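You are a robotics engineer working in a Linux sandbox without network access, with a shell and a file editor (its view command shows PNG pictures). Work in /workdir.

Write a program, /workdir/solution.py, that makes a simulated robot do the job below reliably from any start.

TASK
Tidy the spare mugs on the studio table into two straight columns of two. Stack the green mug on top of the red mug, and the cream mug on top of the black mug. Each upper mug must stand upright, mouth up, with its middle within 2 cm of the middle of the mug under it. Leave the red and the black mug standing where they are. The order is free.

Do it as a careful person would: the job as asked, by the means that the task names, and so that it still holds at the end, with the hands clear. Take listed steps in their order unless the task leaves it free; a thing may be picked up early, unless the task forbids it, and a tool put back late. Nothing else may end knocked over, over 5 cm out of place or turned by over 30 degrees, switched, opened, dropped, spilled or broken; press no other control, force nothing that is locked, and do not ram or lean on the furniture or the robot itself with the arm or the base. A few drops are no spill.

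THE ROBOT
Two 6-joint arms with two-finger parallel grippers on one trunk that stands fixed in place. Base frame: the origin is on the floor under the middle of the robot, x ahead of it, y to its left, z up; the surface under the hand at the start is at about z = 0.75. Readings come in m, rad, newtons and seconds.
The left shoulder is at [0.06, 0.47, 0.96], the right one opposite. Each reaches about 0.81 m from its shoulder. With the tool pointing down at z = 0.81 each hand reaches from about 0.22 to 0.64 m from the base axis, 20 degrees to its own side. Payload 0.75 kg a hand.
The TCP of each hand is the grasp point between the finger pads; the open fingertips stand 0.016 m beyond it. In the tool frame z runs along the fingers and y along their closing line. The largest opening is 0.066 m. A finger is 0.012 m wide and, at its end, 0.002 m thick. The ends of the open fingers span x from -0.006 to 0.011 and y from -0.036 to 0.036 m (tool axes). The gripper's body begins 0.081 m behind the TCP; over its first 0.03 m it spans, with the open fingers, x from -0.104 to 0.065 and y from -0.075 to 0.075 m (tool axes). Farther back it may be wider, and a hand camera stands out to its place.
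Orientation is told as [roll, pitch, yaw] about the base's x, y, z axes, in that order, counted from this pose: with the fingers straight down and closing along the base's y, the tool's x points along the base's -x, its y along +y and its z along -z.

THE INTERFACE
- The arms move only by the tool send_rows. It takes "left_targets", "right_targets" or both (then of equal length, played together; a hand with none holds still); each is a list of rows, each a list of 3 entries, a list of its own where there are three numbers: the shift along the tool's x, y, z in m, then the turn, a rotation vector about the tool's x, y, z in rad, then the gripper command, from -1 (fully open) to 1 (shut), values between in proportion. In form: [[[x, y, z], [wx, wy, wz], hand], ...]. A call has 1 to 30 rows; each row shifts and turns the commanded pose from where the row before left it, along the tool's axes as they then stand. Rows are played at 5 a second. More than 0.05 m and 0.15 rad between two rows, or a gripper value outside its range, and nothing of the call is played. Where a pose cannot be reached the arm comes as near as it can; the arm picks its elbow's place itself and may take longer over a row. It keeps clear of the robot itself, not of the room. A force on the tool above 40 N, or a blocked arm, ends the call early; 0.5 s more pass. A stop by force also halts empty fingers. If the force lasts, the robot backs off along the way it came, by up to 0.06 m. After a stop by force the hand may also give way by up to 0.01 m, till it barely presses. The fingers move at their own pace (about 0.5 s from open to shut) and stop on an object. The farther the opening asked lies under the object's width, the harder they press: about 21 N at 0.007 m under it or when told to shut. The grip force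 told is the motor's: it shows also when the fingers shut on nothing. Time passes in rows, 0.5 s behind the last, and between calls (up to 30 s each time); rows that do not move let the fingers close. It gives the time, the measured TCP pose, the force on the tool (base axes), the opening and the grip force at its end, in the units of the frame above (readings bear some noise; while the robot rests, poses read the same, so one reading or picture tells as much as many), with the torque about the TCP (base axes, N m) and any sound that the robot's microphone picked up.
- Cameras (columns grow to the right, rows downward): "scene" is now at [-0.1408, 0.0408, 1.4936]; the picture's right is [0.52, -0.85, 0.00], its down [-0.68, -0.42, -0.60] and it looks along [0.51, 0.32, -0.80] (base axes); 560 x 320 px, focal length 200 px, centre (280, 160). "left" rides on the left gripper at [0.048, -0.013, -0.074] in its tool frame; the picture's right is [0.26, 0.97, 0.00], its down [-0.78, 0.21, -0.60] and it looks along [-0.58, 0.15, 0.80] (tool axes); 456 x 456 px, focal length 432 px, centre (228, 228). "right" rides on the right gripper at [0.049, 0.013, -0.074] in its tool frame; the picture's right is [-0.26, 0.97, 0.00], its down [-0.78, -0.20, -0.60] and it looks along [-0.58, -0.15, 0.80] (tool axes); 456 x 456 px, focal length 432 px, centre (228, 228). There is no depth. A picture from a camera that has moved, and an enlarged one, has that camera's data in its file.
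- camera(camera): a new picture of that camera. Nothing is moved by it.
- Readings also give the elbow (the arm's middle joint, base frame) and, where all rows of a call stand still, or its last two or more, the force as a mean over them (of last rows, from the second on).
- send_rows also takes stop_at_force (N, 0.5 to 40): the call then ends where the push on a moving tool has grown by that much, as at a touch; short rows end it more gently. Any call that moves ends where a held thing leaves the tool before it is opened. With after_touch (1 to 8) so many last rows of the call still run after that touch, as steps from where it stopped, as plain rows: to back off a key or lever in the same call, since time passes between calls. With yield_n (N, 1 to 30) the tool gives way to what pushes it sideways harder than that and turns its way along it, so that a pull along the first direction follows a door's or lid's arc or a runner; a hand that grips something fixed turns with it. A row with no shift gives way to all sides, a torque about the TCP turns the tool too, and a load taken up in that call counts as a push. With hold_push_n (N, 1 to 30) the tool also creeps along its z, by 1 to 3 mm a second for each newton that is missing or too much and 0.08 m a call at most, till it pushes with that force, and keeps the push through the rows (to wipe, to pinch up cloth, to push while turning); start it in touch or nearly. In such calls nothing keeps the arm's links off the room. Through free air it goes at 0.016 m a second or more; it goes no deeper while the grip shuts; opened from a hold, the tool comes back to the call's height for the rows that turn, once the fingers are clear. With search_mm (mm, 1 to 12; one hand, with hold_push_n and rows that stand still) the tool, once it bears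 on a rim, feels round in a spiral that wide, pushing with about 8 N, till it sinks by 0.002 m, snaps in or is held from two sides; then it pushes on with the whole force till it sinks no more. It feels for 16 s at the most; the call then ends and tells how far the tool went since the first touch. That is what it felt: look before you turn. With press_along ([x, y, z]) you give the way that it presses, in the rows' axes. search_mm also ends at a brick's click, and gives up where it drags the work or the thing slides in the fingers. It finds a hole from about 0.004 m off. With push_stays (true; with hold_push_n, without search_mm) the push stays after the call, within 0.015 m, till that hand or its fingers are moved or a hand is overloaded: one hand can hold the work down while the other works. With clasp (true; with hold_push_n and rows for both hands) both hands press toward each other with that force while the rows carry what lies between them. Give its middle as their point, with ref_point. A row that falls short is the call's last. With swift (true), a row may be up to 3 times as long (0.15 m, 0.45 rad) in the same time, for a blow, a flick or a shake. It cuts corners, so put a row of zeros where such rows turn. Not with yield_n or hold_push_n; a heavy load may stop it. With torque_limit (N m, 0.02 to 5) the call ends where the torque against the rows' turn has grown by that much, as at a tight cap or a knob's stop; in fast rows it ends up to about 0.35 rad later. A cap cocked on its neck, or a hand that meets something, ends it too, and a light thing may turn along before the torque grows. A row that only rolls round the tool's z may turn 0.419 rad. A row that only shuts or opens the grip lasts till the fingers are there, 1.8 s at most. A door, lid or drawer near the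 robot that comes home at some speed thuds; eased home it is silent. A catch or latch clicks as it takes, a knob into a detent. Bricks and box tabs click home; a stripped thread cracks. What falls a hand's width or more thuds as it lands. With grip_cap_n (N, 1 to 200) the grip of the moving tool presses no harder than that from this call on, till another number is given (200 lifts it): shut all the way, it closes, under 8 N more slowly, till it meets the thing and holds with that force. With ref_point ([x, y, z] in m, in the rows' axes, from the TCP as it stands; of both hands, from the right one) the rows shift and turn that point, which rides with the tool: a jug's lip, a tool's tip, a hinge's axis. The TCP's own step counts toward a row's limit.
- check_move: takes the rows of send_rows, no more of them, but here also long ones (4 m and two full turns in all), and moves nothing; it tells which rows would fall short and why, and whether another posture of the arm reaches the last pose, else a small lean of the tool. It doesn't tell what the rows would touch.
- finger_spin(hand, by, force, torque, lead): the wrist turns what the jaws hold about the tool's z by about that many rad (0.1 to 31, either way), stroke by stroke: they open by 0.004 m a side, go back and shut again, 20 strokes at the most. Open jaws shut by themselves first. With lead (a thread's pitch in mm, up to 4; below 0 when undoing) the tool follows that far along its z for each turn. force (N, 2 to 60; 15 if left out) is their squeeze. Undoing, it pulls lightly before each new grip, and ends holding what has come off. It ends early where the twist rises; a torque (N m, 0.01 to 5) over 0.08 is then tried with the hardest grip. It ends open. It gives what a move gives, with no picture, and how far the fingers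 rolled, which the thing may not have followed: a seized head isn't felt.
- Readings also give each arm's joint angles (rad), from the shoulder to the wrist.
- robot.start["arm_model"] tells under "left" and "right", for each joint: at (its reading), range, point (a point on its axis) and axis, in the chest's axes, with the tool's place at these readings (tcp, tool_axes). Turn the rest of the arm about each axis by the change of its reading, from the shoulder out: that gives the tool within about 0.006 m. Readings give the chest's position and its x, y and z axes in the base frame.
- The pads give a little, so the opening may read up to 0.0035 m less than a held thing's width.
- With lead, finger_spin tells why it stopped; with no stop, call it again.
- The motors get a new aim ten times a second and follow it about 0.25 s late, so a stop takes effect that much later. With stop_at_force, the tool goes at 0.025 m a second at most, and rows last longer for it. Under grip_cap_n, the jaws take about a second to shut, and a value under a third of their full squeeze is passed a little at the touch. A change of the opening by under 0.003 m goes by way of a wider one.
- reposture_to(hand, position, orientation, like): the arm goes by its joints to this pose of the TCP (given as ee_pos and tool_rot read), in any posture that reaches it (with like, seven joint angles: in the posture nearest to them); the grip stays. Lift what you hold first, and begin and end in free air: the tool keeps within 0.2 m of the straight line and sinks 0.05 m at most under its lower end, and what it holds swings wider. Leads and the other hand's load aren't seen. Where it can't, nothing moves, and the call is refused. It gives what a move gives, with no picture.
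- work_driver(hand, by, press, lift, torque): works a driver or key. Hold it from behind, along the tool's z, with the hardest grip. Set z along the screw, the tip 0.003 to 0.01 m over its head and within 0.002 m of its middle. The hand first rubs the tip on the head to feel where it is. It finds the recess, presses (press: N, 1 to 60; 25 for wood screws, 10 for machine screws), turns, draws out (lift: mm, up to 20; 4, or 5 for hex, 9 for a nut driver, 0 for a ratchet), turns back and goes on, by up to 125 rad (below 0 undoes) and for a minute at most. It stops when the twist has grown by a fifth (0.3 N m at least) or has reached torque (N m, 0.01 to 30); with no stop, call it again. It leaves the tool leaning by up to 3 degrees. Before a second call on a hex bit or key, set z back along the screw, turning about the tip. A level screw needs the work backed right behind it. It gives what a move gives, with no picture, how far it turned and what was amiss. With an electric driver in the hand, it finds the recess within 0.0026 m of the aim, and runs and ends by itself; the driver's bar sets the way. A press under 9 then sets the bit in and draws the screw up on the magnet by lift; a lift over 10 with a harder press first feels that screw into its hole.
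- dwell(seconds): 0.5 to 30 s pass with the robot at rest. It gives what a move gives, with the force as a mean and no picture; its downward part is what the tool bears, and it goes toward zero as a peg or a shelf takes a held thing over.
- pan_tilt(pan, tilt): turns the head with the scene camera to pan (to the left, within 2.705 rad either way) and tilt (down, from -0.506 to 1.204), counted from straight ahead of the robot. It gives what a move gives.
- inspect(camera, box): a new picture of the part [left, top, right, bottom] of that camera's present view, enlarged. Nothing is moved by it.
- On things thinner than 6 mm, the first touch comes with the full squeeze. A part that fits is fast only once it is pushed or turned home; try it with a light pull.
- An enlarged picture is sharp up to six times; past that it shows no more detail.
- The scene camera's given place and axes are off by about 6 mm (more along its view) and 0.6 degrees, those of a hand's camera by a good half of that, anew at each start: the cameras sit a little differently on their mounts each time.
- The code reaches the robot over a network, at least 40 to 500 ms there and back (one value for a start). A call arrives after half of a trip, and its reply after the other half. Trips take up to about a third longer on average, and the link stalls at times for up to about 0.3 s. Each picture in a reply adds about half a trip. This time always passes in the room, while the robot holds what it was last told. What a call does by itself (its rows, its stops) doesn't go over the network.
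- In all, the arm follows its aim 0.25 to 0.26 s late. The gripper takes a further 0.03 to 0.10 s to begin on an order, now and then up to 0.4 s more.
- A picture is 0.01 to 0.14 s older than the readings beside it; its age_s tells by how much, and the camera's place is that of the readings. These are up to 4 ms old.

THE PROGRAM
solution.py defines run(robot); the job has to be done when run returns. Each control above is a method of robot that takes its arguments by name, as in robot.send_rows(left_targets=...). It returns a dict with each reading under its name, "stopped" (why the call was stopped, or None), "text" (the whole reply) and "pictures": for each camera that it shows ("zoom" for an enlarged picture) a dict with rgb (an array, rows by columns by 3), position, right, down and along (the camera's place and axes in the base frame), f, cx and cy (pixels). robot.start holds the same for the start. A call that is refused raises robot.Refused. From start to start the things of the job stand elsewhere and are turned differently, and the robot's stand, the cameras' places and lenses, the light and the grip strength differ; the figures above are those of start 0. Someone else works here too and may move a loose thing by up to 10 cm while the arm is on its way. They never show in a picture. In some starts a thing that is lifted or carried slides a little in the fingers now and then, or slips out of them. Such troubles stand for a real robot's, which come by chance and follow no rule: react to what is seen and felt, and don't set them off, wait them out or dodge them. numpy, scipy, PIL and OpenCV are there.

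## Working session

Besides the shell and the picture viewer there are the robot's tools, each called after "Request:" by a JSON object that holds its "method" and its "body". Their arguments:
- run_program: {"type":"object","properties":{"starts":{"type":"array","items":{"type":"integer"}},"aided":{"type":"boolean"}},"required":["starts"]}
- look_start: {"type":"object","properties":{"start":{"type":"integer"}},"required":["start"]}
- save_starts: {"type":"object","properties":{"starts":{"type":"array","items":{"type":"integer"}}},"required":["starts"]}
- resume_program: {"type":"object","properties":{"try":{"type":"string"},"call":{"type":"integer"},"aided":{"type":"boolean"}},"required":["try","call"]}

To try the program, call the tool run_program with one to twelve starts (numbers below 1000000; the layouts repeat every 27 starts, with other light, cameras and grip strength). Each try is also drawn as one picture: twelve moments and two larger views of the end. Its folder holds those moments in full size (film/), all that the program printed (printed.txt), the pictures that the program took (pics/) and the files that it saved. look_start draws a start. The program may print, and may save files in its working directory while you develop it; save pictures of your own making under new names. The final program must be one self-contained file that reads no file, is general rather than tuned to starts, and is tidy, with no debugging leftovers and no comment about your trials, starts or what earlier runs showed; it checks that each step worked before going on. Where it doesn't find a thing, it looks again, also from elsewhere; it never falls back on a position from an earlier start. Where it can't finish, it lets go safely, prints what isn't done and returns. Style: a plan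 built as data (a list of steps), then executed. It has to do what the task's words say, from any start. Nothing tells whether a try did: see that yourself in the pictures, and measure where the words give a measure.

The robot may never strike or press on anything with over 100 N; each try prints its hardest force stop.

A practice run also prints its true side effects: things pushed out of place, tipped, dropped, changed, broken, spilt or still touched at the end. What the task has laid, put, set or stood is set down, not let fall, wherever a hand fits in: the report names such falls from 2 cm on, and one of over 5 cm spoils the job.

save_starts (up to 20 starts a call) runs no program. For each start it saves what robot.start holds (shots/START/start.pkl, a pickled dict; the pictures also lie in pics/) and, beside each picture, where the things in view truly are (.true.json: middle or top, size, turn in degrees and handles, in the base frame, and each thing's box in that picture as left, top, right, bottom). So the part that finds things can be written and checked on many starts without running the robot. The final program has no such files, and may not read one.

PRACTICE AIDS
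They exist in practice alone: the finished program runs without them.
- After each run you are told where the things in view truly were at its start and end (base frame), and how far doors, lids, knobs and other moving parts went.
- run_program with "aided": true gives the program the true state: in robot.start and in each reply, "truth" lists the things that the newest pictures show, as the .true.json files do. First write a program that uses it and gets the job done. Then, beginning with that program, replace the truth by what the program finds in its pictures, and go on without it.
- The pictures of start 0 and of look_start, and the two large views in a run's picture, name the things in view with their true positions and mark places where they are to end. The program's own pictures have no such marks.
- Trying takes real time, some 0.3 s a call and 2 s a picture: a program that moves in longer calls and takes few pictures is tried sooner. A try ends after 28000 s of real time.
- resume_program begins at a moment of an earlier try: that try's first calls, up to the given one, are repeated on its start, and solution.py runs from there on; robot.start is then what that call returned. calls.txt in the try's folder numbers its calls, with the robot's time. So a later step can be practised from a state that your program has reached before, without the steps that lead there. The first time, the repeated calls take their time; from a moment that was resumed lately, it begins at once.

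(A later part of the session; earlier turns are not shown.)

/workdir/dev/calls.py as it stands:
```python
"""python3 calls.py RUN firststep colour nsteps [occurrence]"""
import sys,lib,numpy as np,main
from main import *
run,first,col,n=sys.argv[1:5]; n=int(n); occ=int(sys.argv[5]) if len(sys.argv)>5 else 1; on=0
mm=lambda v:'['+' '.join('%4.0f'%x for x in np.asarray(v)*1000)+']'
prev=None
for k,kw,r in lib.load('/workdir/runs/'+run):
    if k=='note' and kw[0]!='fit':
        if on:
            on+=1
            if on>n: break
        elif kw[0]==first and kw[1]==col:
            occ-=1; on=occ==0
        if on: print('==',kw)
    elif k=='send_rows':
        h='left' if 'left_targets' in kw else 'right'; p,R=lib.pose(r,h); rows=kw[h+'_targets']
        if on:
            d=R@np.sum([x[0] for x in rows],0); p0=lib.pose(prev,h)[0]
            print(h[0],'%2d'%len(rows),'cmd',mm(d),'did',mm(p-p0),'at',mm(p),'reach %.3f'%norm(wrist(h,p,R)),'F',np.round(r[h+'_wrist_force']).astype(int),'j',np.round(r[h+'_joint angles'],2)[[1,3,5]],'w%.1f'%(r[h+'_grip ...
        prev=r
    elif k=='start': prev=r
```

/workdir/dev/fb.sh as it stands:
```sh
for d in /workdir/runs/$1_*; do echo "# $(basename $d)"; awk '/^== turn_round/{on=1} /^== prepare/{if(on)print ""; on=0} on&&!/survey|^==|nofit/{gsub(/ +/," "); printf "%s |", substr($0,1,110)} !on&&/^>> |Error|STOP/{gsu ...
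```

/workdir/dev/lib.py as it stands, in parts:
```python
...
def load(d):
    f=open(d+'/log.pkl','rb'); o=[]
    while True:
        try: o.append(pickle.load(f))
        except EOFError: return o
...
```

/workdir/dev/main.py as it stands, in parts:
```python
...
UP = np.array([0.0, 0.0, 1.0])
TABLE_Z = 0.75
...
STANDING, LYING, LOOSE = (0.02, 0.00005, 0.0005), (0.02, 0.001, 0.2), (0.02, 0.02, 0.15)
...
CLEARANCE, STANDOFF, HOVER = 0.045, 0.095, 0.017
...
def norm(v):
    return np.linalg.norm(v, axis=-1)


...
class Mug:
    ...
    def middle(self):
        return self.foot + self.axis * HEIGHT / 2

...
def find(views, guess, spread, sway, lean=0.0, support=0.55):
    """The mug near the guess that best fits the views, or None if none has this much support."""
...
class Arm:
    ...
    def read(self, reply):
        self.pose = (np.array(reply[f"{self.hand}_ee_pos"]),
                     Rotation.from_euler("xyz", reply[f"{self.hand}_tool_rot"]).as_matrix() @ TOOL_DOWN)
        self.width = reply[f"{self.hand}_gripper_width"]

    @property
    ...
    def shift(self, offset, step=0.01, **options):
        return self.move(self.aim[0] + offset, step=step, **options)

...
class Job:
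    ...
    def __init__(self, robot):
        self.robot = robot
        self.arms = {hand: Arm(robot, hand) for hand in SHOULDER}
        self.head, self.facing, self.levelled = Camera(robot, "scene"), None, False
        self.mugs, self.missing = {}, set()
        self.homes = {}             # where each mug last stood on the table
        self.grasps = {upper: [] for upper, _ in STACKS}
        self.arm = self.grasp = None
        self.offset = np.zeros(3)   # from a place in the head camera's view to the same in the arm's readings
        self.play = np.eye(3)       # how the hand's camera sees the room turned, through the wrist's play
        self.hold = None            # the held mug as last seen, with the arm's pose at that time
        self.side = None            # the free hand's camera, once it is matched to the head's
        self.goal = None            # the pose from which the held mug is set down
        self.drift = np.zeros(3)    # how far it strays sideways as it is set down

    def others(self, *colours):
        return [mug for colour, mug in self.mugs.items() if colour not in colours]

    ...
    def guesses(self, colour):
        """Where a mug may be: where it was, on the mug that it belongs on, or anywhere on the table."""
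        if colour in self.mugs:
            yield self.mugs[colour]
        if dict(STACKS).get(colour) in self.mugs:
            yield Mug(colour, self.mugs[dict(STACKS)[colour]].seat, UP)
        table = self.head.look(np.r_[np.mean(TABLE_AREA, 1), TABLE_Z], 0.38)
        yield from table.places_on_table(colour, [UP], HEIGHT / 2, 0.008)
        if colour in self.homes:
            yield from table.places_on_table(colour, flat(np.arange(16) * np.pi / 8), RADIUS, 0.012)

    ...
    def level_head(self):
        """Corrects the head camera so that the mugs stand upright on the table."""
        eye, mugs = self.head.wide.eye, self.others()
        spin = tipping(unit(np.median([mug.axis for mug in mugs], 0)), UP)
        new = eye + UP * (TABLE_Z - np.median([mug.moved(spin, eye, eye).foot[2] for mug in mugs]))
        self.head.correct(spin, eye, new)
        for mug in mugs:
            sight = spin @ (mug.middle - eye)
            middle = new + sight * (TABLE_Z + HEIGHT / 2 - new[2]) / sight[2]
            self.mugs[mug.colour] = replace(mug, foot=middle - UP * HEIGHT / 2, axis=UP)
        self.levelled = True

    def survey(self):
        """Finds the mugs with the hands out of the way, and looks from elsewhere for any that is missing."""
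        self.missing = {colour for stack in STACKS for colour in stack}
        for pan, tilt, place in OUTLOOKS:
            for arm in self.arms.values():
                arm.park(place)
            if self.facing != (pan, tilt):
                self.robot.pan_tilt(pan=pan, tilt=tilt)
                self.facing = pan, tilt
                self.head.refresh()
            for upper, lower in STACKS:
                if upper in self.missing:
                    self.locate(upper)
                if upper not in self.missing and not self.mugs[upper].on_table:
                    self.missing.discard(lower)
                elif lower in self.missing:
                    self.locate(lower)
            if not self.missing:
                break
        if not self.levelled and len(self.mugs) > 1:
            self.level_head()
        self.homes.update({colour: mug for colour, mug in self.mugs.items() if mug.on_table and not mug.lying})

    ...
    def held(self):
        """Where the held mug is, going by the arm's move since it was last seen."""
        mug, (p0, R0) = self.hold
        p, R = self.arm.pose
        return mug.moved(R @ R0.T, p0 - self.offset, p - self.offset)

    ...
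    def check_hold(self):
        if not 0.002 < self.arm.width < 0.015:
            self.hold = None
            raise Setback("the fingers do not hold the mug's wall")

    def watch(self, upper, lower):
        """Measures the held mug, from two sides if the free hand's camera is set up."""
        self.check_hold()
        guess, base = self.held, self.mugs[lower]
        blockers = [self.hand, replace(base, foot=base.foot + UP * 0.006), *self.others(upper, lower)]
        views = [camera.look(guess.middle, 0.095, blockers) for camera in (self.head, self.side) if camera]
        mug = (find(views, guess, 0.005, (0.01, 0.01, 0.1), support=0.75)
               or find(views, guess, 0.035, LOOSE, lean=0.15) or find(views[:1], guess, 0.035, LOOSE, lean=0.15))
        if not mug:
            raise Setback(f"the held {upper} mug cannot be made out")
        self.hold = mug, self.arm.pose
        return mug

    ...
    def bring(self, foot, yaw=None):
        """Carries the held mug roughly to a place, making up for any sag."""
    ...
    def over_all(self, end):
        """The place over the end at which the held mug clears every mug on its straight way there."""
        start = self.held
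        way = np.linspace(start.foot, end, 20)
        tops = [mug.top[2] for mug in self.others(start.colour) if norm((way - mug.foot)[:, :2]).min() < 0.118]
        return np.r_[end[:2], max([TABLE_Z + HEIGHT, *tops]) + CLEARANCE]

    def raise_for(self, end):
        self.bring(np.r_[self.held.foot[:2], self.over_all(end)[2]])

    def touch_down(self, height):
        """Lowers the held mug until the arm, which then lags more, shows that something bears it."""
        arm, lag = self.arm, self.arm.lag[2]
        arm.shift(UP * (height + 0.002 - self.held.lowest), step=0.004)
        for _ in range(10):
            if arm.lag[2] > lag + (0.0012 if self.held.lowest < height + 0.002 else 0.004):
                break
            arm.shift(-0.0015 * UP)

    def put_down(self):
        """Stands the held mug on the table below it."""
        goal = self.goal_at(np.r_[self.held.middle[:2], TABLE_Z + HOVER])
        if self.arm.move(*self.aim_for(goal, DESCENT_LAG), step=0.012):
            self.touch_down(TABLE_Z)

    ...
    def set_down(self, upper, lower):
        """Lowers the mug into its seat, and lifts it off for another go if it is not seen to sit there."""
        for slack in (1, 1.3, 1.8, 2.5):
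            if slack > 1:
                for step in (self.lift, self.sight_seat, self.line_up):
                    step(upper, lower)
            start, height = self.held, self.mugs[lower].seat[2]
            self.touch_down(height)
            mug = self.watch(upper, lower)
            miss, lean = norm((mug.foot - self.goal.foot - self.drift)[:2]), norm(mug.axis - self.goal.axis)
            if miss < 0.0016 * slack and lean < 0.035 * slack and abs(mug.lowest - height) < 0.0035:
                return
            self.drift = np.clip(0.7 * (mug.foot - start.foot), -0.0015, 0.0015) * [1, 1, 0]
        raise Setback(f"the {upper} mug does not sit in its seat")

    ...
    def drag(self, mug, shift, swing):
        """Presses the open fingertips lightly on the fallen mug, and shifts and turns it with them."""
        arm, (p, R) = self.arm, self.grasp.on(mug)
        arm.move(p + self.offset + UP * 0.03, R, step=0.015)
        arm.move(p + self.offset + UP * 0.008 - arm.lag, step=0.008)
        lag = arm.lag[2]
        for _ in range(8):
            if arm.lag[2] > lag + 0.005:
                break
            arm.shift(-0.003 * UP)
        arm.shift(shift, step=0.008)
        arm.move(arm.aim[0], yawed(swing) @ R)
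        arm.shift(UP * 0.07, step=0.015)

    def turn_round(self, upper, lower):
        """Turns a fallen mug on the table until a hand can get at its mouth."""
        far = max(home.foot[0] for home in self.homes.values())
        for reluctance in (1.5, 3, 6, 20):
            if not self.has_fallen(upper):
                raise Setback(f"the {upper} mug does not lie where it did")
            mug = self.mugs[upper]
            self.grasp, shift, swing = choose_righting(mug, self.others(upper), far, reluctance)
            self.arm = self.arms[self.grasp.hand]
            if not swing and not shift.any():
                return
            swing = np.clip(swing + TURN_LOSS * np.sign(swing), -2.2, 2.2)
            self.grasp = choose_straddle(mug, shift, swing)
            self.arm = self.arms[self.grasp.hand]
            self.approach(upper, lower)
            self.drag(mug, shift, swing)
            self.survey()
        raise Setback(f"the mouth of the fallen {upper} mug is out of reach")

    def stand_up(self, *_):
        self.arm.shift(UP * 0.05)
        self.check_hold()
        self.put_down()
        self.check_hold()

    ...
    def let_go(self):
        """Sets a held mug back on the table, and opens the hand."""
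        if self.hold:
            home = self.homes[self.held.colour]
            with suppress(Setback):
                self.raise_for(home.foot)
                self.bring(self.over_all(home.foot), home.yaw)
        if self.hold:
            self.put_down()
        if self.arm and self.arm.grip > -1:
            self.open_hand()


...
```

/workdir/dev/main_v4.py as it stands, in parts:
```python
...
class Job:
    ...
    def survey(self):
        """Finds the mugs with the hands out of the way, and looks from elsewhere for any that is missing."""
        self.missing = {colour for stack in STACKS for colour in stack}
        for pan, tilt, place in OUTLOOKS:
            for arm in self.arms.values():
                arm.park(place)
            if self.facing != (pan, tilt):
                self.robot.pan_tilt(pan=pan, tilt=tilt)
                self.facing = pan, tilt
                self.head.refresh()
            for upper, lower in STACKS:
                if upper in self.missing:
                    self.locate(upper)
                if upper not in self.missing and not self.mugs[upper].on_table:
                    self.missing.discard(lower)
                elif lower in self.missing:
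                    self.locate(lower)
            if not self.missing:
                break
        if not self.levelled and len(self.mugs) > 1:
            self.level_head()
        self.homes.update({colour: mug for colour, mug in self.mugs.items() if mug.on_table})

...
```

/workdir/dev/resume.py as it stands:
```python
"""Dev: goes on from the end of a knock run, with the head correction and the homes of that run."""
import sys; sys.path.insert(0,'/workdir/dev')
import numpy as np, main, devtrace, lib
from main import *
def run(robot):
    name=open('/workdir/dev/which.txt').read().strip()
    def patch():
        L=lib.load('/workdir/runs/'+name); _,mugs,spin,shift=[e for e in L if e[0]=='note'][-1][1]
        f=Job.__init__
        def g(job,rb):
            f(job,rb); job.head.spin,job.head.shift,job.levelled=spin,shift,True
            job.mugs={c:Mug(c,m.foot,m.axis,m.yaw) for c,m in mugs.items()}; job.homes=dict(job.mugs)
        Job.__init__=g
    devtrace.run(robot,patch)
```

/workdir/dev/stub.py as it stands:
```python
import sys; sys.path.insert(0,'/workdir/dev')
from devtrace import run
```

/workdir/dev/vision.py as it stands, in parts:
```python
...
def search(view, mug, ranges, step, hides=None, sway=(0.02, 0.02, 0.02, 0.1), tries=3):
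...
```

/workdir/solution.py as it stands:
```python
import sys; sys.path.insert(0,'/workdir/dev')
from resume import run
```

View /workdir/runs/024_start107/film.png

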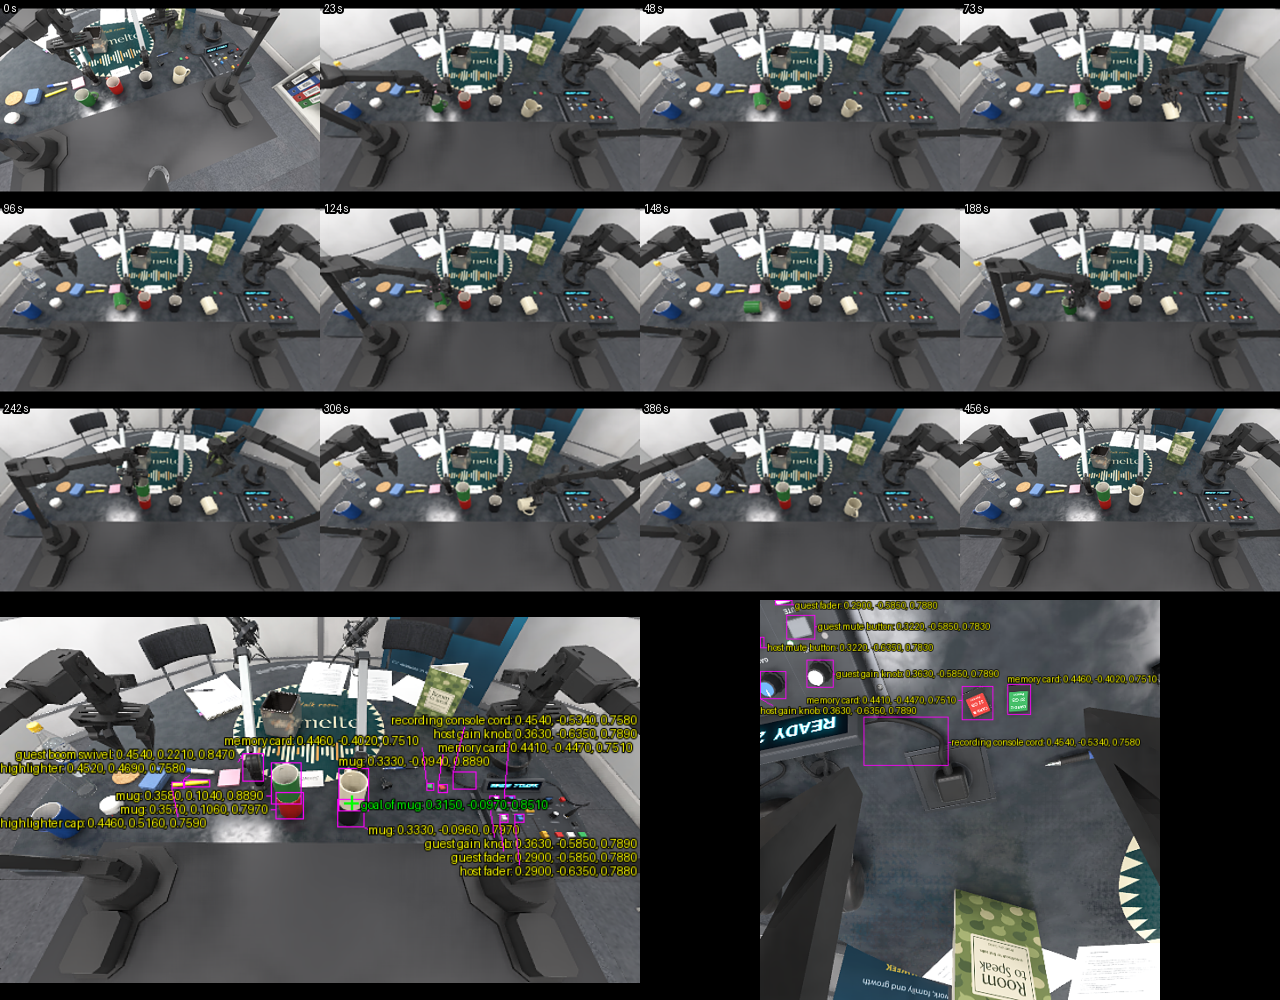

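```bash
cd /workdir/dev && python3 - <<'EOF'
s=open('main.py').read()
def rep(a,b):
    global s
    assert s.count(a)==1,(s.count(a),a); s=s.replace(a,b)
rep('''        mug = (find(views, guess, 0.005, (0.01, 0.01, 0.1), support=0.75)
               or find(views, guess, 0.035, LOOSE, lean=0.15) or find(views[:1], guess, 0.035, LOOSE, lean=0.15))
''','''        mug = find(views, guess, 0.005, (0.01, 0.01, 0.1), support=0.75)
        for some_views, lean in ((views, 0.15), (views[:1], 0.15), (views[:1], 0.35)):
            mug = mug or find(some_views, guess, 0.035, LOOSE, lean)
''')
rep('''    def stand_up(self, *_):
        self.arm.shift(UP * 0.05)
        self.check_hold()
        self.put_down()
''','''    def stand_up(self, upper, lower):
        """Lifts the fallen mug, turns it upright, sees how it hangs, and sets it on the table."""
        self.arm.shift(UP * 0.05)
        self.bring(np.r_[self.held.middle[:2], TABLE_Z + 2 * HOVER])
        self.watch(upper, lower)
        self.put_down()
''')
rep('''        if colour in self.homes:
            yield from''','''        if self.levelled:
            yield from''')
rep('''        self.levelled = True

''','''        self.levelled, self.far = True, max(mug.foot[0] for mug in mugs)

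''')
rep('''        self.homes = {}             # where each mug last stood on the table
''','''        self.homes = {}             # where each mug was last seen on the table
        self.far = None             # how far out the mugs stand; beyond them lie other things
''')
rep("if mug.on_table and not mug.lying})","if mug.on_table})")
rep('''        far = max(home.foot[0] for home in self.homes.values())
        for reluctance''','''        self.side = None
        for reluctance''')
rep("self.others(upper), far, reluctance)","self.others(upper), self.far, reluctance)")
rep('''                self.raise_for(home.foot)
                self.bring(self.over_all(home.foot), home.yaw)''','''                self.raise_for(home.middle)
                self.bring(self.over_all(home.middle), home.yaw)''')
open('main.py','w').write(s)
EOF
cp stub.py ../solution.py; cd ..; grep -n "^== \|>>" runs/018_start108/out.txt | head -14; grep -n "^== \|>>" runs/015_start34/out.txt | head -30 | tr '\n' ' '; echo; sed -n '28,60p' runs/018_start108/calls.txt | tr '\n' ';'
```

```text
3:== prepare green red t=7
5:== approach green red t=16
7:== grip green red t=22
12:== lift green red t=33
14:== carry green red t=37
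16:>> Setback: the fingers do not hold the mug's wall.
31:== prepare cream black t=71
33:== approach cream black t=78
35:== grip cream black t=88
39:== lift cream black t=97
41:== carry cream black t=101
43:== sight_seat cream black t=110
45:== line_up cream black t=110
48:== set_down cream black t=120
3:== prepare green red t=7 5:== approach green red t=16 7:== grip green red t=22 12:== lift green red t=31 14:== carry green red t=34 16:== sight_seat green red t=39 18:== line_up green red t=39 24:== set_down green red t=61 26:== release green red t=64 28:== verify green red t=68 31:== prepare cream black t=77 33:== approach cream black t=83 35:== grip cream black t=88 39:== lift cream black t=95 40:>> Setback: the fingers do not hold the mug's wall. 61:== prepare cream black t=122 62:>> Setback: no standing cream mug is in sight. 83:== prepare cream black t=142 84:>> Setback: no standing cream mug is in sight. 105:== prepare cream black t=161 106:>> Setback: no standing cream mug is in sight. 127:== prepare cream black t=181 128:>> Setback: no standing cream mug is in sight. 149:== prepare cream black t=201 150:>> Setback: no standing cream mug is in sight. 171:>> green on red: done 172:>> cream on black: NOT done 
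28 43.2 s send_rows;29 45.7 s send_rows;30 46.7 s send_rows;31 48.9 s send_rows;32 54.0 s send_rows;33 59.2 s send_rows;34 59.3 s inspect;35 59.5 s inspect;36 60.3 s inspect;37 60.9 s inspect;38 61.1 s inspect;39 61.3 s inspect;40 61.5 s inspect;41 63.9 s send_rows;42 66.0 s send_rows;43 67.3 s pan_tilt;44 67.4 s camera;45 67.5 s inspect;46 67.7 s inspect;47 68.4 s inspect;48 69.0 s inspect;49 70.6 s pan_tilt;50 70.7 s camera;51 70.8 s inspect;52 71.0 s inspect;53 71.6 s inspect;54 72.2 s inspect;55 78.0 s send_rows;56 84.5 s send_rows;57 86.4 s send_rows;58 88.2 s send_rows;59 88.3 s camera;60 90.8 s send_rows;
```

Request:
{"method": "resume_program", "body": {"try": "020_start108", "call": 47, "aided": true}}

```text
start 108: the program ran to its end; ended at 328 s after 170 calls; force stops 0; side effects: none; picture: runs/025_start108/film.png
truly, at the start (base frame, m): mug middle [0.418, 0.353, 0.797], turned -90.0 degrees; mug middle [0.331, 0.093, 0.797], turned -6.0 degrees; mug middle [0.273, -0.116, 0.797], turned -90.0 degrees; mug middle [0.404, -0.036, 0.797], turned 57.0 degrees; host boom swivel middle [0.514, -0.137, 0.847], turned to -0.0 degrees (shut 0.0, open 40.0); guest boom swivel middle [0.504, 0.221, 0.847], turned to -0.0 degrees (shut 0.0, open 40.0); index card middle [0.53, 0.05, 0.75], its own corners [[0.489, 0.111, 0.75], [0.495, -0.016, 0.75], [0.571, -0.012, 0.75], [0.565, 0.115, 0.75]], 100% lying open; binder clip middle [0.51, -0.24, 0.758], turned -70.0 degrees
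truly, at the end (base frame, m): mug middle [0.331, 0.094, 0.889], turned -3.0 degrees; mug middle [0.331, 0.093, 0.797], turned -6.0 degrees; mug middle [0.4, -0.034, 0.888], turned 67.0 degrees; mug middle [0.404, -0.036, 0.797], turned 57.0 degrees; guest fader middle [0.34, -0.585, 0.788], slid to 0.06 (shut 0.0, open 0.06); guest mute button middle [0.372, -0.585, 0.783], slid to -0.0 (shut 0.0, open 0.002); guest gain knob middle [0.413, -0.585, 0.789], turned to 135.0 degrees (shut 0.0, open 270.0); host fader middle [0.34, -0.635, 0.788], slid to 0.06 (shut 0.0, open 0.06); host mute button middle [0.372, -0.635, 0.783], slid to -0.0 (shut 0.0, open 0.002); host gain knob middle [0.413, -0.635, 0.789], turned to 135.0 degrees (shut 0.0, open 270.0); highlighter middle [0.502, 0.469, 0.758], turned 8.0 degrees; memory card middle [0.491, -0.447, 0.751], turned -78.0 degrees; highlighter cap middle [0.496, 0.516, 0.759], turned 8.0 degrees; guest boom swivel middle [0.504, 0.221, 0.847], turned to -0.0 degrees (shut 0.0, open 40.0); memory card middle [0.496, -0.402, 0.751], turned -98.0 degrees; dial middle [0.38, 0.68, 0.798], turned to 0.0 degrees (shut 0.0, open 355.0)
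truly, parts that move: host boom swivel turns from 0 (shut) to 40 (open) degrees: -0 at the start, -0 to -0 on the way, -0 at the end; guest boom swivel turns from 0 (shut) to 40 (open) degrees: -0 at the start, -0 to -0 on the way, -0 at the end; dial turns from 0 (shut) to 355 (open) degrees: 0 at the start, 0 to 0 on the way, 0 at the end; guest fader slides from 0 (shut) to 60 (open) mm: 60 at the start, 60 to 60 on the way, 60 at the end; guest mute button slides from 0 (shut) to 2 (open) mm: -0 at the start, -0 to -0 on the way, -0 at the end; guest gain knob turns from 0 (shut) to 270 (open) degrees: 135 at the start, 135 to 135 on the way, 135 at the end; host fader slides from 0 (shut) to 60 (open) mm: 60 at the start, 60 to 60 on the way, 60 at the end; host mute button slides from 0 (shut) to 2 (open) mm: -0 at the start, -0 to -0 on the way, -0 at the end
Setback: no standing green mug is in sight.
green on red: done
cream on black: done
```

Request:
{"method": "resume_program", "body": {"try": "020_start110", "call": 59, "aided": true}}

```text
start 110: the program ran to its end; ended at 415 s after 201 calls; force stops 4, the hardest at 40 N; side effects: none; picture: runs/026_start110/film.png
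truly, at the start (base frame, m): mug middle [0.387, 0.394, 0.797], turned -90.0 degrees; mug middle [0.315, 0.174, 0.797], turned 114.0 degrees; mug middle [0.323, -0.36, 0.797], turned -90.0 degrees; mug middle [0.351, -0.083, 0.797], turned 159.0 degrees; host boom swivel middle [0.514, -0.137, 0.847], turned to -0.0 degrees (shut 0.0, open 40.0); guest boom swivel middle [0.504, 0.221, 0.847], turned to -0.0 degrees (shut 0.0, open 40.0); binder clip middle [0.51, -0.24, 0.758], turned -70.0 degrees; index card middle [0.53, 0.05, 0.75], its own corners [[0.489, 0.111, 0.75], [0.495, -0.015, 0.75], [0.571, -0.011, 0.75], [0.565, 0.115, 0.75]], 100% lying open; pen middle [0.58, -0.31, 0.755], turned -86.0 degrees; host boom arm middle [0.766, -0.155, 0.939], turned to -0.0 degrees (shut 0.0, open 45.0); memory card middle [0.496, -0.402, 0.751], turned -98.0 degrees
truly, at the end (base frame, m): mug middle [0.318, 0.176, 0.889], turned 102.0 degrees; mug middle [0.315, 0.174, 0.797], turned 114.0 degrees; mug middle [0.351, -0.085, 0.889], turned 164.0 degrees; mug middle [0.351, -0.083, 0.797], turned 159.0 degrees; guest fader middle [0.34, -0.585, 0.788], slid to 0.06 (shut 0.0, open 0.06); guest mute button middle [0.372, -0.585, 0.783], slid to -0.0 (shut 0.0, open 0.002); guest gain knob middle [0.413, -0.585, 0.789], turned to 135.0 degrees (shut 0.0, open 270.0); host fader middle [0.34, -0.635, 0.788], slid to 0.06 (shut 0.0, open 0.06); host mute button middle [0.372, -0.635, 0.783], slid to -0.0 (shut 0.0, open 0.002); highlighter middle [0.502, 0.469, 0.758], turned 8.0 degrees; host gain knob middle [0.413, -0.635, 0.789], turned to 135.0 degrees (shut 0.0, open 270.0); highlighter cap middle [0.496, 0.516, 0.759], turned 8.0 degrees; guest boom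 swivel middle [0.504, 0.221, 0.847], turned to -0.0 degrees (shut 0.0, open 40.0); memory card middle [0.491, -0.447, 0.751], turned -78.0 degrees; dial middle [0.38, 0.68, 0.798], turned to 0.0 degrees (shut 0.0, open 355.0); memory card middle [0.496, -0.402, 0.751], turned -98.0 degrees
truly, parts that move: host boom swivel turns from 0 (shut) to 40 (open) degrees: -0 at the start, -0 to -0 on the way, -0 at the end; guest boom swivel turns from 0 (shut) to 40 (open) degrees: -0 at the start, -0 to -0 on the way, -0 at the end; host boom arm turns from 0 (shut) to 45 (open) degrees: -0 at the start, -0 to -0 on the way, -0 at the end; dial turns from 0 (shut) to 355 (open) degrees: 0 at the start, 0 to 0 on the way, 0 at the end; guest fader slides from 0 (shut) to 60 (open) mm: 60 at the start, 60 to 60 on the way, 60 at the end; guest gain knob turns from 0 (shut) to 270 (open) degrees: 135 at the start, 135 to 135 on the way, 135 at the end; host fader slides from 0 (shut) to 60 (open) mm: 60 at the start, 60 to 60 on the way, 60 at the end; host mute button slides from 0 (shut) to 2 (open) mm: -0 at the start, -0 to -0 on the way, -0 at the end
Setback: no standing green mug is in sight.
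Setback: the held green mug cannot be made out.
green on red: done
cream on black: done
```

```bash
cd /workdir && (sh dev/fb.sh 025; sh dev/fb.sh 026) | tr '|' '\n' | cut -c1-150
```

```text
# 025_start108
>> Setback: no standing green mug is in sight. 
 lies [0.432 0.354 0.791] dir -63 handle [-0.8 -0.4 -0.4] -> left cost 3.4 [-0.08 0. ] -30 
 lies [0.363 0.361 0.787] dir -105 handle [-0.9 0.2 -0.4] -> left cost 3.9 [0. 0.] 0 
 offset [ 5.9 9.1 -0.7] skew [-0.1 -0.3] 
 confirm 0.56 [ -2.9 3.0 -1.7] 
 confirm 0.89 [ -2.3 12.3 2.5] 
 confirm 0.60 [ -0.1 0.8 0.3] 
 w 0.0072 T mid[ 56.9 299.5 -105.5] tilt 89 
 see foot [ 26.6 264.0 -56.6] ax [12.4 11.2] q0.83 mid [ 36.8 273.3 -58.7] T mid[ 36.4 272.0 -52.5] tilt 17 la 
 w 0.0049 T mid[ 34.5 275.0 -90.5] tilt 1 
 w 0.0398 T mid[ 35.5 275.0 -91.5] tilt 0 

>> green on red: done 
>> cream on black: done 

# 026_start110
>> Setback: no standing green mug is in sight. 
 lies [0.32 0.457 0.788] dir 89 handle [-0.2 0. 1. ] -> left cost 6.3 [ 0. -0.08] 0 
 STOP stopped in row 2 (left hand): the force on the tool passed its limit at 40 N (the readings are from afte 
 lies [0.321 0.457 0.787] dir 89 handle [-0.2 0. 1. ] -> left cost 7.7 [ 0. -0.08] 0 
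 STOP stopped in row 1 (left hand): the force on the tool passed its limit at 40 N (the readings are from afte 
 lies [0.322 0.449 0.787] dir 88 handle [-0.2 0. 1. ] -> left cost 11.3 [0. 0.] 0 
 offset [ -12.6 4.1 -2.3] skew [ 0. -0.1] 
 confirm 0.77 [ -1.2 -1.8 3.8] 
 confirm 0.65 [ -22.5 -3.9 0.5] 
 confirm 0.68 [ -18.3 -1.1 -0.5] 
 confirm 0.76 [ -9.4 -0.6 1.4] 
 w 0.0108 T mid[ -56.5 287.0 -98.5] tilt 89 
>> Setback: the held green mug cannot be made out. 
 STOP stopped in row 9 (left hand): the force on the tool passed its limit at 40 N (the readings are from afte 
 STOP stopped in row 1 (left hand): the force on the tool passed its limit at 40 N (the readings are from afte 

>> green on red: done 
>> cream on black: done 
```

```bash
cd /workdir; cd dev; python3 calls.py 026_start110 turn_round green 5 | cut -c1-170; grep -v "survey cream" ../runs/026_start110/out.txt | sed -n '/== turn_round/,/== prepare/p' | grep -v "nofit green \[0\.[012]" | cut -c1-170 | head -40
```

```text
== ('turn_round', 'green', 'red')
l 18 cmd [  41   34  -30] did [   2   60  -25] at [ 322  499 1034] reach 0.378 F [4 0 5] j [-0.32  1.99  1.46] w65.9 
l  6 cmd [   2   -0  -95] did [   1   -1  -91] at [ 323  498  943] reach 0.318 F [1 1 7] j [-0.24  2.23  1.13] w65.9 
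l 10 cmd [ -11  -36  -84] did [ -11  -36  -84] at [ 312  462  859] reach 0.267 F [2 1 9] j [-0.1   2.43  0.79] w65.9 
l  7 cmd [  -3    0  -30] did [  -1   -0  -30] at [ 310  462  828] reach 0.256 F [2 0 8] j [-0.01  2.47  0.66] w65.9 
l  1 cmd [   0   -0   -3] did [   0    0   -2] at [ 310  462  826] reach 0.255 F [2 0 8] j [-0.    2.47  0.65] w65.9 
l  1 cmd [   0   -0   -3] did [   1   -0   -1] at [ 311  462  825] reach 0.255 F [ 2  1 10] j [0.   2.47 0.64] w65.9 
l  1 cmd [   0   -0   -3] did [   0    0   -1] at [ 312  462  824] reach 0.254 F [-2  2 25] j [0.   2.47 0.64] w65.9 
l  1 cmd [   0   -0   -3] did [   0    0   -0] at [ 312  462  824] reach 0.254 F [-7 -2 36] j [0.   2.47 0.63] w66.0 
l 14 cmd [  -0  -80    0] did [  -0   -0    0] at [ 311  462  824] reach 0.254 F [-5 -1  4] j [0.   2.47 0.63] w66.0 stopped in row 2 (
l  1 cmd [   0    0    0] did [   0    0    1] at [ 312  462  825] reach 0.258 F [-9  0  2] j [0.01 2.46 0.66] w65.8 
l  8 cmd [   1    0   70] did [  -5    0   63] at [ 307  462  887] reach 0.281 F [  1   0 -11] j [-0.16  2.37  0.95] w65.7 
l  9 cmd [   3    0  136] did [   4    0  136] at [ 311  462 1023] reach 0.366 F [ 2  0 -8] j [-0.34  2.04  1.46] w65.7 
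l 18 cmd [  20   -7   30] did [   7  -21   36] at [ 318  441 1060] reach 0.396 F [-8  2 -8] j [-0.33  1.92  1.56] w65.7 
l 18 cmd [  41   34  -30] did [   3   58  -26] at [ 321  499 1034] reach 0.378 F [ 0 -2  6] j [-0.32  1.99  1.46] w65.7 
l  6 cmd [   1   -0  -95] did [   2    0  -96] at [ 323  499  938] reach 0.317 F [2 0 7] j [-0.23  2.24  1.12] w65.7 
l 10 cmd [ -12  -37  -83] did [ -12  -36  -82] at [ 310  463  856] reach 0.266 F [1 0 8] j [-0.09  2.43  0.79] w65.7 
l  7 cmd [  -2   -1  -27] did [  -1   -2  -28] at [ 309  462  828] reach 0.257 F [1 0 8] j [-0.01  2.46  0.67] w65.7 
l  1 cmd [   0   -0   -3] did [   1    0   -2] at [ 310  462  826] reach 0.256 F [2 0 8] j [0.   2.46 0.66] w65.8 
l  1 cmd [   0   -0   -3] did [   1   -0   -2] at [ 311  462  824] reach 0.256 F [ 1  1 16] j [0.01 2.47 0.65] w65.9 
l  1 cmd [   0   -0   -3] did [   0    0   -0] at [ 311  462  824] reach 0.255 F [-3  2 29] j [0.01 2.47 0.64] w66.0 
l  1 cmd [   0   -0   -3] did [  -0   -0    0] at [ 311  462  824] reach 0.255 F [-5 -1  4] j [0.01 2.47 0.64] w66.0 stopped in row 1 (
l  1 cmd [   0    0   -3] did [   0    0    0] at [ 311  462  824] reach 0.255 F [-3  0 13] j [0.01 2.47 0.64] w66.0 
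l  1 cmd [   0   -0   -3] did [   1    0   -0] at [ 312  462  824] reach 0.255 F [-7  0 28] j [0.01 2.47 0.64] w65.9 
l  1 cmd [   0    0   -3] did [   1    0    0] at [ 313  462  824] reach 0.255 F [-11   2  38] j [0.01 2.47 0.63] w66.0 
l 14 cmd [   0  -80   -0] did [  -1  -79    1] at [ 312  383  824] reach 0.268 F [-10   5   1] j [0.04 2.42 0.64] w65.7 
l  1 cmd [   0    0    0] did [   0   -0    0] at [ 312  382  824] reach 0.270 F [-10   3   1] j [0.05 2.41 0.66] w65.7 
l  8 cmd [   0   -1   70] did [  -2    1   62] at [ 310  383  886] reach 0.295 F [  1   0 -10] j [-0.11  2.32  0.94] w65.7 
l  9 cmd [   1   -2  145] did [   1   -1  144] at [ 312  382 1030] reach 0.381 F [ 2  0 -7] j [-0.29  1.98  1.47] w65.7 
l 18 cmd [ -34   41   30] did [   8   57   33] at [ 320  440 1063] reach 0.401 F [ 0 -2 -8] j [-0.32  1.89  1.58] w65.7 
== ('approach', 'green', 'red')
l 16 cmd [  28   38  -30] did [  -4   51  -26] at [ 315  490 1037] reach 0.378 F [12 -1  5] j [-0.34  1.99  1.48] w65.7 
l  6 cmd [   2    0  -96] did [   2    0  -89] at [ 317  490  948] reach 0.315 F [ 0 -2  7] j [-0.27  2.24  1.14] w65.7 
== ('grip', 'green', 'red')
l 15 cmd [ -65   -8 -140] did [ -36   57 -147] at [ 281  547  801] reach 0.363 F [-7 -7  5] j [0.58 2.05 1.4 ] w39.4 
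l  9 cmd [  -6  -53   -5] did [  -9  -52  -10] at [ 272  495  790] reach 0.331 F [  7   6 -10] j [0.57 2.18 1.3 ] w39.4 
l  6 cmd [ -21   -5    5] did [ -19   -6    6] at [ 254  490  796] reach 0.311 F [  9   6 -11] j [0.52 2.26 1.27] w39.5 
l  6 cmd [ -20   -1   -1] did [ -21   -0   -1] at [ 233  489  795] reach 0.294 F [ 8  4 -8] j [0.5  2.33 1.23] w39.8 
l  2 cmd [  -9   -5    2] did [  -9   -5    2] at [ 224  484  797] reach 0.284 F [  7   6 -10] j [0.48 2.36 1.22] w39.9 
l  1 cmd [   0    0    0] did [   0    1    2] at [ 224  485  798] reach 0.283 F [6 4 0] j [0.48 2.37 1.22] w10.8 
== ('stand_up', 'green', 'red')
l  9 cmd [  -0    0   50] did [   1    1   46] at [ 225  486  844] reach 0.280 F [  7   5 -14] j [0.3  2.38 1.36] w5.6 
l 26 cmd [   2  -48  -13] did [  -4  -47   33] at [ 221  439  877] reach 0.266 F [-8  7 -1] j [0.   2.43 1.32] w4.7 
l  9 cmd [   1   -2  101] did [  -1   -0   96] at [ 220  439  973] reach 0.309 F [  3   0 -12] j [-0.21  2.27  1.71] w4.7 
l  1 cmd [   3   -1    5] did [   3   -2    5] at [ 223  437  978] reach 0.312 F [  2   0 -12] j [-0.22  2.26  1.71] w4.7 
l 14 cmd [   1   -1 -124] did [   5   -1 -116] at [ 227  436  862] reach 0.266 F [ 2 -1  4] j [0.05 2.43 1.26] w4.7 
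l  9 cmd [   0    1  -21] did [  -2    5   -9] at [ 225  442  853] reach 0.261 F [-2  3  1] j [0.09 2.45 1.23] w5.0 stopped in row 9 (
l  1 cmd [   0   -0   -1] did [   0    0    0] at [ 225  442  853] reach 0.261 F [-2  1  7] j [0.09 2.45 1.23] w4.9 
l  1 cmd [   0   -0   -1] did [   0    0   -0] at [ 226  442  853] reach 0.261 F [-2 -2 14] j [0.09 2.45 1.23] w4.9 
l  1 cmd [   0   -0   -1] did [   0    0    0] at [ 226  442  853] reach 0.261 F [-1 -1 19] j [0.09 2.45 1.23] w4.9 
l  1 cmd [   0    0   -1] did [   0    1   -0] at [ 226  443  853] reach 0.261 F [-1 -3 26] j [0.09 2.45 1.23] w4.9 
l  1 cmd [   0    0   -1] did [   0    0   -0] at [ 226  443  853] reach 0.261 F [-5  0 30] j [0.09 2.45 1.23] w4.9 
l  1 cmd [   0    0   -1] did [   0    0   -0] at [ 226  443  853] reach 0.261 F [-7  2 38] j [0.09 2.45 1.23] w4.9 
l  1 cmd [   0    0   -1] did [   0    1    0] at [ 226  444  853] reach 0.260 F [-4  4  2] j [0.09 2.45 1.23] w4.9 stopped in row 1 (
l  1 cmd [   0   -0   -1] did [   0   -0    0] at [ 226  444  853] reach 0.260 F [-1  2  7] j [0.09 2.45 1.23] w4.9 
l  1 cmd [   0   -0   -1] did [   0    0   -0] at [ 226  444  853] reach 0.260 F [-1  0 14] j [0.09 2.45 1.23] w4.9 
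l  1 cmd [   0    0   -1] did [   0    0    0] at [ 227  444  853] reach 0.260 F [-2 -1 19] j [0.09 2.45 1.23] w4.9 
l  1 cmd [   0    0    0] did [  -0    0    0] at [ 226  444  853] reach 0.261 F [-1  1  3] j [0.09 2.45 1.23] w39.8 
l  8 cmd [  16  -43   53] did [  14  -40   44] at [ 240  404  897] reach 0.307 F [ 0  2 -9] j [0.06 2.28 1.46] w39.8 
l  9 cmd [   2   -1  128] did [   1   -3  128] at [ 240  401 1025] reach 0.367 F [ 0 -1 -9] j [-0.16  2.04  1.9 ] w39.8 
l 21 cmd [  30   73   34] did [  80   39   31] at [ 321  440 1056] reach 0.398 F [12 -3  5] j [-0.3   1.9   1.56] w66.1 
== ('prepare', 'green', 'red')
r 22 cmd [-190  116    2] did [ -56  236  -17] at [ 265 -204 1047] reach 0.389 F [-8 -7 -5] j [-0.26  1.94  1.21] w65.6 
== turn_round green red t=210
   lies [0.32  0.457 0.788] dir 89 handle [-0.2  0.   1. ] -> left cost 6.3 [ 0.   -0.08] 0
      STOP stopped in row 2 (left hand): the force on the tool passed its limit at 40 N (the readings are from after the stop); the commanded pose is now the measured one
   survey green [  -8.8  257.8  -54.3] tilt 90.0 yaws -102 113 T mid[   5.1  307.1  -82.5] tilt 89 -174.0 114.0
   lies [0.321 0.457 0.787] dir 89 handle [-0.2  0.   1. ] -> left cost 7.7 [ 0.   -0.08] 0
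      STOP stopped in row 1 (left hand): the force on the tool passed its limit at 40 N (the readings are from after the stop); the commanded pose is now the measured one
   survey green [  -8.2  249.9  -54.7] tilt 90.2 yaws -105 113 T mid[   6.1  298.2  -82.5] tilt 89 -177.0 114.0
   lies [0.322 0.449 0.787] dir 88 handle [-0.2  0.   1. ] -> left cost 11.3 [0. 0.] 0
== approach green red t=274
   offset [ -12.6    4.1   -2.3] skew [ 0.  -0.1]
== grip green red t=282
   confirm 0.77 [  -1.2   -1.8    3.8]
   confirm 0.65 [ -22.5   -3.9    0.5]
   confirm 0.68 [ -18.3   -1.1   -0.5]
   confirm 0.76 [  -9.4   -0.6    1.4]
   w 0.0108 T mid[ -56.5  287.0  -98.5] tilt 89
== stand_up green red t=302
>> Setback: the held green mug cannot be made out.
      STOP stopped in row 9 (left hand): the force on the tool passed its limit at 40 N (the readings are from after the stop); the commanded pose is now the measured one
      STOP stopped in row 1 (left hand): the force on the tool passed its limit at 40 N (the readings are from after the stop); the commanded pose is now the measured one
   survey green [ -58.5  311.2  -91.5] tilt 0.0 yaws -157 113 T mid[ -60.2  312.2  -91.5] tilt 0 -158.0 114.0
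== prepare green red t=343
```

View /workdir/runs/026_start110/film.png

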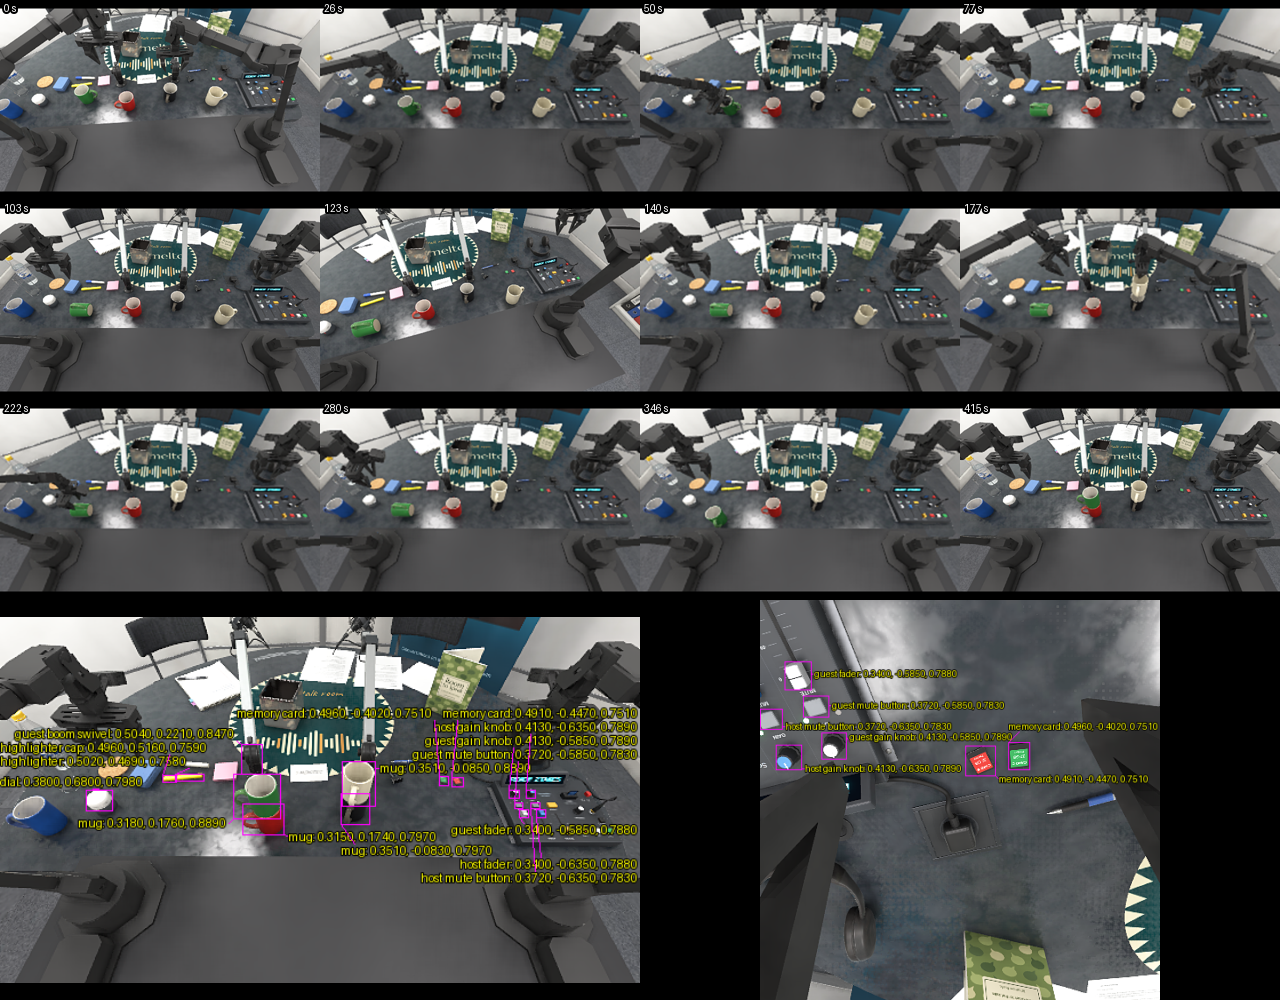

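```bash
cd /workdir/dev && python3 - <<'EOF'
s=open('main.py').read()
def rep(a,b):
    global s
    assert s.count(a)==1,(s.count(a),a); s=s.replace(a,b)
rep('''        self.width = reply[f"{self.hand}_gripper_width"]
''','''        self.width, self.lift = reply[f"{self.hand}_gripper_width"], reply[f"{self.hand}_wrist_force"][2]
'''.replace('self.lift','self.upthrust'))
rep('''        """Lowers the held mug until the arm, which then lags more, shows that something bears it."""
        arm, lag = self.arm, self.arm.lag[2]
        arm.shift(UP * (height + 0.002 - self.held.lowest), step=0.004)
        for _ in range(10):
            if arm.lag[2] > lag + (0.0012 if self.held.lowest < height + 0.002 else 0.004):
                break
            arm.shift(-0.0015 * UP)
''','''        """Lowers the held mug until the arm's lag or its force shows that something bears it."""
        arm, lag, upthrust = self.arm, self.arm.lag[2], self.arm.upthrust
        free = arm.shift(UP * (height + 0.002 - self.held.lowest), step=0.004, stop_at_force=20)
        for _ in range(10):
            give = 0.0012 if self.held.lowest < height + 0.002 else 0.004
            if not free or arm.lag[2] > lag + give or arm.upthrust > upthrust + 12:
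                break
            free = arm.shift(-0.0015 * UP)
''')
rep('''        lag = arm.lag[2]
        for _ in range(8):
            if arm.lag[2] > lag + 0.005:
                break
            arm.shift(-0.003 * UP)
''','''        lag, upthrust = arm.lag[2], arm.upthrust
        for _ in range(12):
            if not arm.shift(-0.002 * UP) or arm.lag[2] > lag + 0.005 or arm.upthrust > upthrust + 7:
                break
''')
open('main.py','w').write(s)
EOF
python3 - <<'EOF'
import glob,re,numpy as np
D=[]
for f in glob.glob('/workdir/runs/01[78]_*/out.txt')+glob.glob('/workdir/runs/02[2-6]_*/out.txt'):
    step=None; last=None
    for l in open(f):
        if l.startswith('=='): step=l.split()[1]
        m=re.search(r'F \[(.*?)\]',l)
        if m:
            F=np.array(m.group(1).split(),float)
            if step=='set_down' and last is not None and float(re.search(r'foot \[ *\S+ +\S+ +(\S+)\]',l).group(1))<8: D.append(F-last)
            last=F
D=np.array(D); print(len(D),'dFz',np.percentile(D[:,2],[0,50,90,100]),'|dF|',np.percentile(np.linalg.norm(D,axis=1),[50,90,100]))
EOF
cd ..; python3 - <<'EOF'
import sys; sys.path.insert(0,'dev'); import lib
for run in ('018_start108','015_start34'):
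    n=0; out=[]
    for k,kw,r in lib.load('runs/'+run):
        if k=='note':
            if kw[0]!='fit': out.append('%s@%d'%(kw[0],n))
        elif k!='start': n+=1
    print(run,' '.join(out[:16]))
EOF
```

```text
46 dFz [-4.   2.   6.5 10. ] |dF| [ 6.24294338 12.75211259 31.95309062]
018_start108 prepare@13 approach@14 grip@17 lift@25 carry@27 prepare@54 approach@55 grip@59 lift@65 carry@67 sight_seat@70 line_up@74 set_down@83 release@89 verify@91 prepare@116
015_start34 prepare@13 approach@14 grip@17 lift@25 carry@27 sight_seat@29 line_up@33 set_down@55 release@59 verify@61 prepare@67 approach@68 grip@71 lift@77 prepare@109 prepare@139
```

```bash
cd /workdir/dev && python3 - <<'EOF'
s=open('main.py').read()
def rep(a,b):
    global s
    assert s.count(a)==1,(s.count(a),a); s=s.replace(a,b)
rep("def touch_down(self, height):","def touch_down(self, height, **options):")
rep("step=0.004, stop_at_force=20)","step=0.004, **options)")
rep("self.touch_down(TABLE_Z)","self.touch_down(TABLE_Z, stop_at_force=20)")
open('main.py','w').write(s)
EOF
cat ../solution.py
```

```text
import sys; sys.path.insert(0,'/workdir/dev')
from devtrace import run
```

Request:
{"method": "resume_program", "body": {"try": "018_start108", "call": 42, "aided": true}}

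```text
start 108: the program ran to its end; ended at 311 s after 176 calls; force stops 0; side effects: none; picture: runs/027_start108/film.png
truly, at the start (base frame, m): mug middle [0.418, 0.353, 0.797], turned -90.0 degrees; mug middle [0.331, 0.093, 0.797], turned -6.0 degrees; mug middle [0.273, -0.116, 0.797], turned -90.0 degrees; mug middle [0.404, -0.036, 0.797], turned 57.0 degrees; host boom swivel middle [0.514, -0.137, 0.847], turned to -0.0 degrees (shut 0.0, open 40.0); guest boom swivel middle [0.504, 0.221, 0.847], turned to -0.0 degrees (shut 0.0, open 40.0); index card middle [0.53, 0.05, 0.75], its own corners [[0.489, 0.111, 0.75], [0.495, -0.016, 0.75], [0.571, -0.012, 0.75], [0.565, 0.115, 0.75]], 100% lying open; binder clip middle [0.51, -0.24, 0.758], turned -70.0 degrees
truly, at the end (base frame, m): mug middle [0.331, 0.093, 0.889], turned -6.0 degrees; mug middle [0.331, 0.093, 0.797], turned -6.0 degrees; mug middle [0.4, -0.033, 0.888], turned 74.0 degrees; mug middle [0.404, -0.036, 0.797], turned 57.0 degrees; guest fader middle [0.34, -0.585, 0.788], slid to 0.06 (shut 0.0, open 0.06); guest mute button middle [0.372, -0.585, 0.783], slid to -0.0 (shut 0.0, open 0.002); guest gain knob middle [0.413, -0.585, 0.789], turned to 135.0 degrees (shut 0.0, open 270.0); host fader middle [0.34, -0.635, 0.788], slid to 0.06 (shut 0.0, open 0.06); host mute button middle [0.372, -0.635, 0.783], slid to -0.0 (shut 0.0, open 0.002); host gain knob middle [0.413, -0.635, 0.789], turned to 135.0 degrees (shut 0.0, open 270.0); highlighter middle [0.502, 0.469, 0.758], turned 8.0 degrees; guest boom swivel middle [0.504, 0.221, 0.847], turned to -0.0 degrees (shut 0.0, open 40.0); highlighter cap middle [0.496, 0.516, 0.759], turned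 8.0 degrees; memory card middle [0.491, -0.447, 0.751], turned -78.0 degrees; memory card middle [0.496, -0.402, 0.751], turned -98.0 degrees; dial middle [0.38, 0.68, 0.798], turned to 0.0 degrees (shut 0.0, open 355.0)
truly, parts that move: host boom swivel turns from 0 (shut) to 40 (open) degrees: -0 at the start, -0 to -0 on the way, -0 at the end; guest boom swivel turns from 0 (shut) to 40 (open) degrees: -0 at the start, -0 to -0 on the way, -0 at the end; dial turns from 0 (shut) to 355 (open) degrees: 0 at the start, 0 to 0 on the way, 0 at the end; guest fader slides from 0 (shut) to 60 (open) mm: 60 at the start, 60 to 60 on the way, 60 at the end; guest mute button slides from 0 (shut) to 2 (open) mm: -0 at the start, -0 to -0 on the way, -0 at the end; guest gain knob turns from 0 (shut) to 270 (open) degrees: 135 at the start, 135 to 135 on the way, 135 at the end; host fader slides from 0 (shut) to 60 (open) mm: 60 at the start, 60 to 60 on the way, 60 at the end; host mute button slides from 0 (shut) to 2 (open) mm: -0 at the start, -0 to -0 on the way, -0 at the end
Setback: no standing green mug is in sight.
green on red: done
cream on black: done
```

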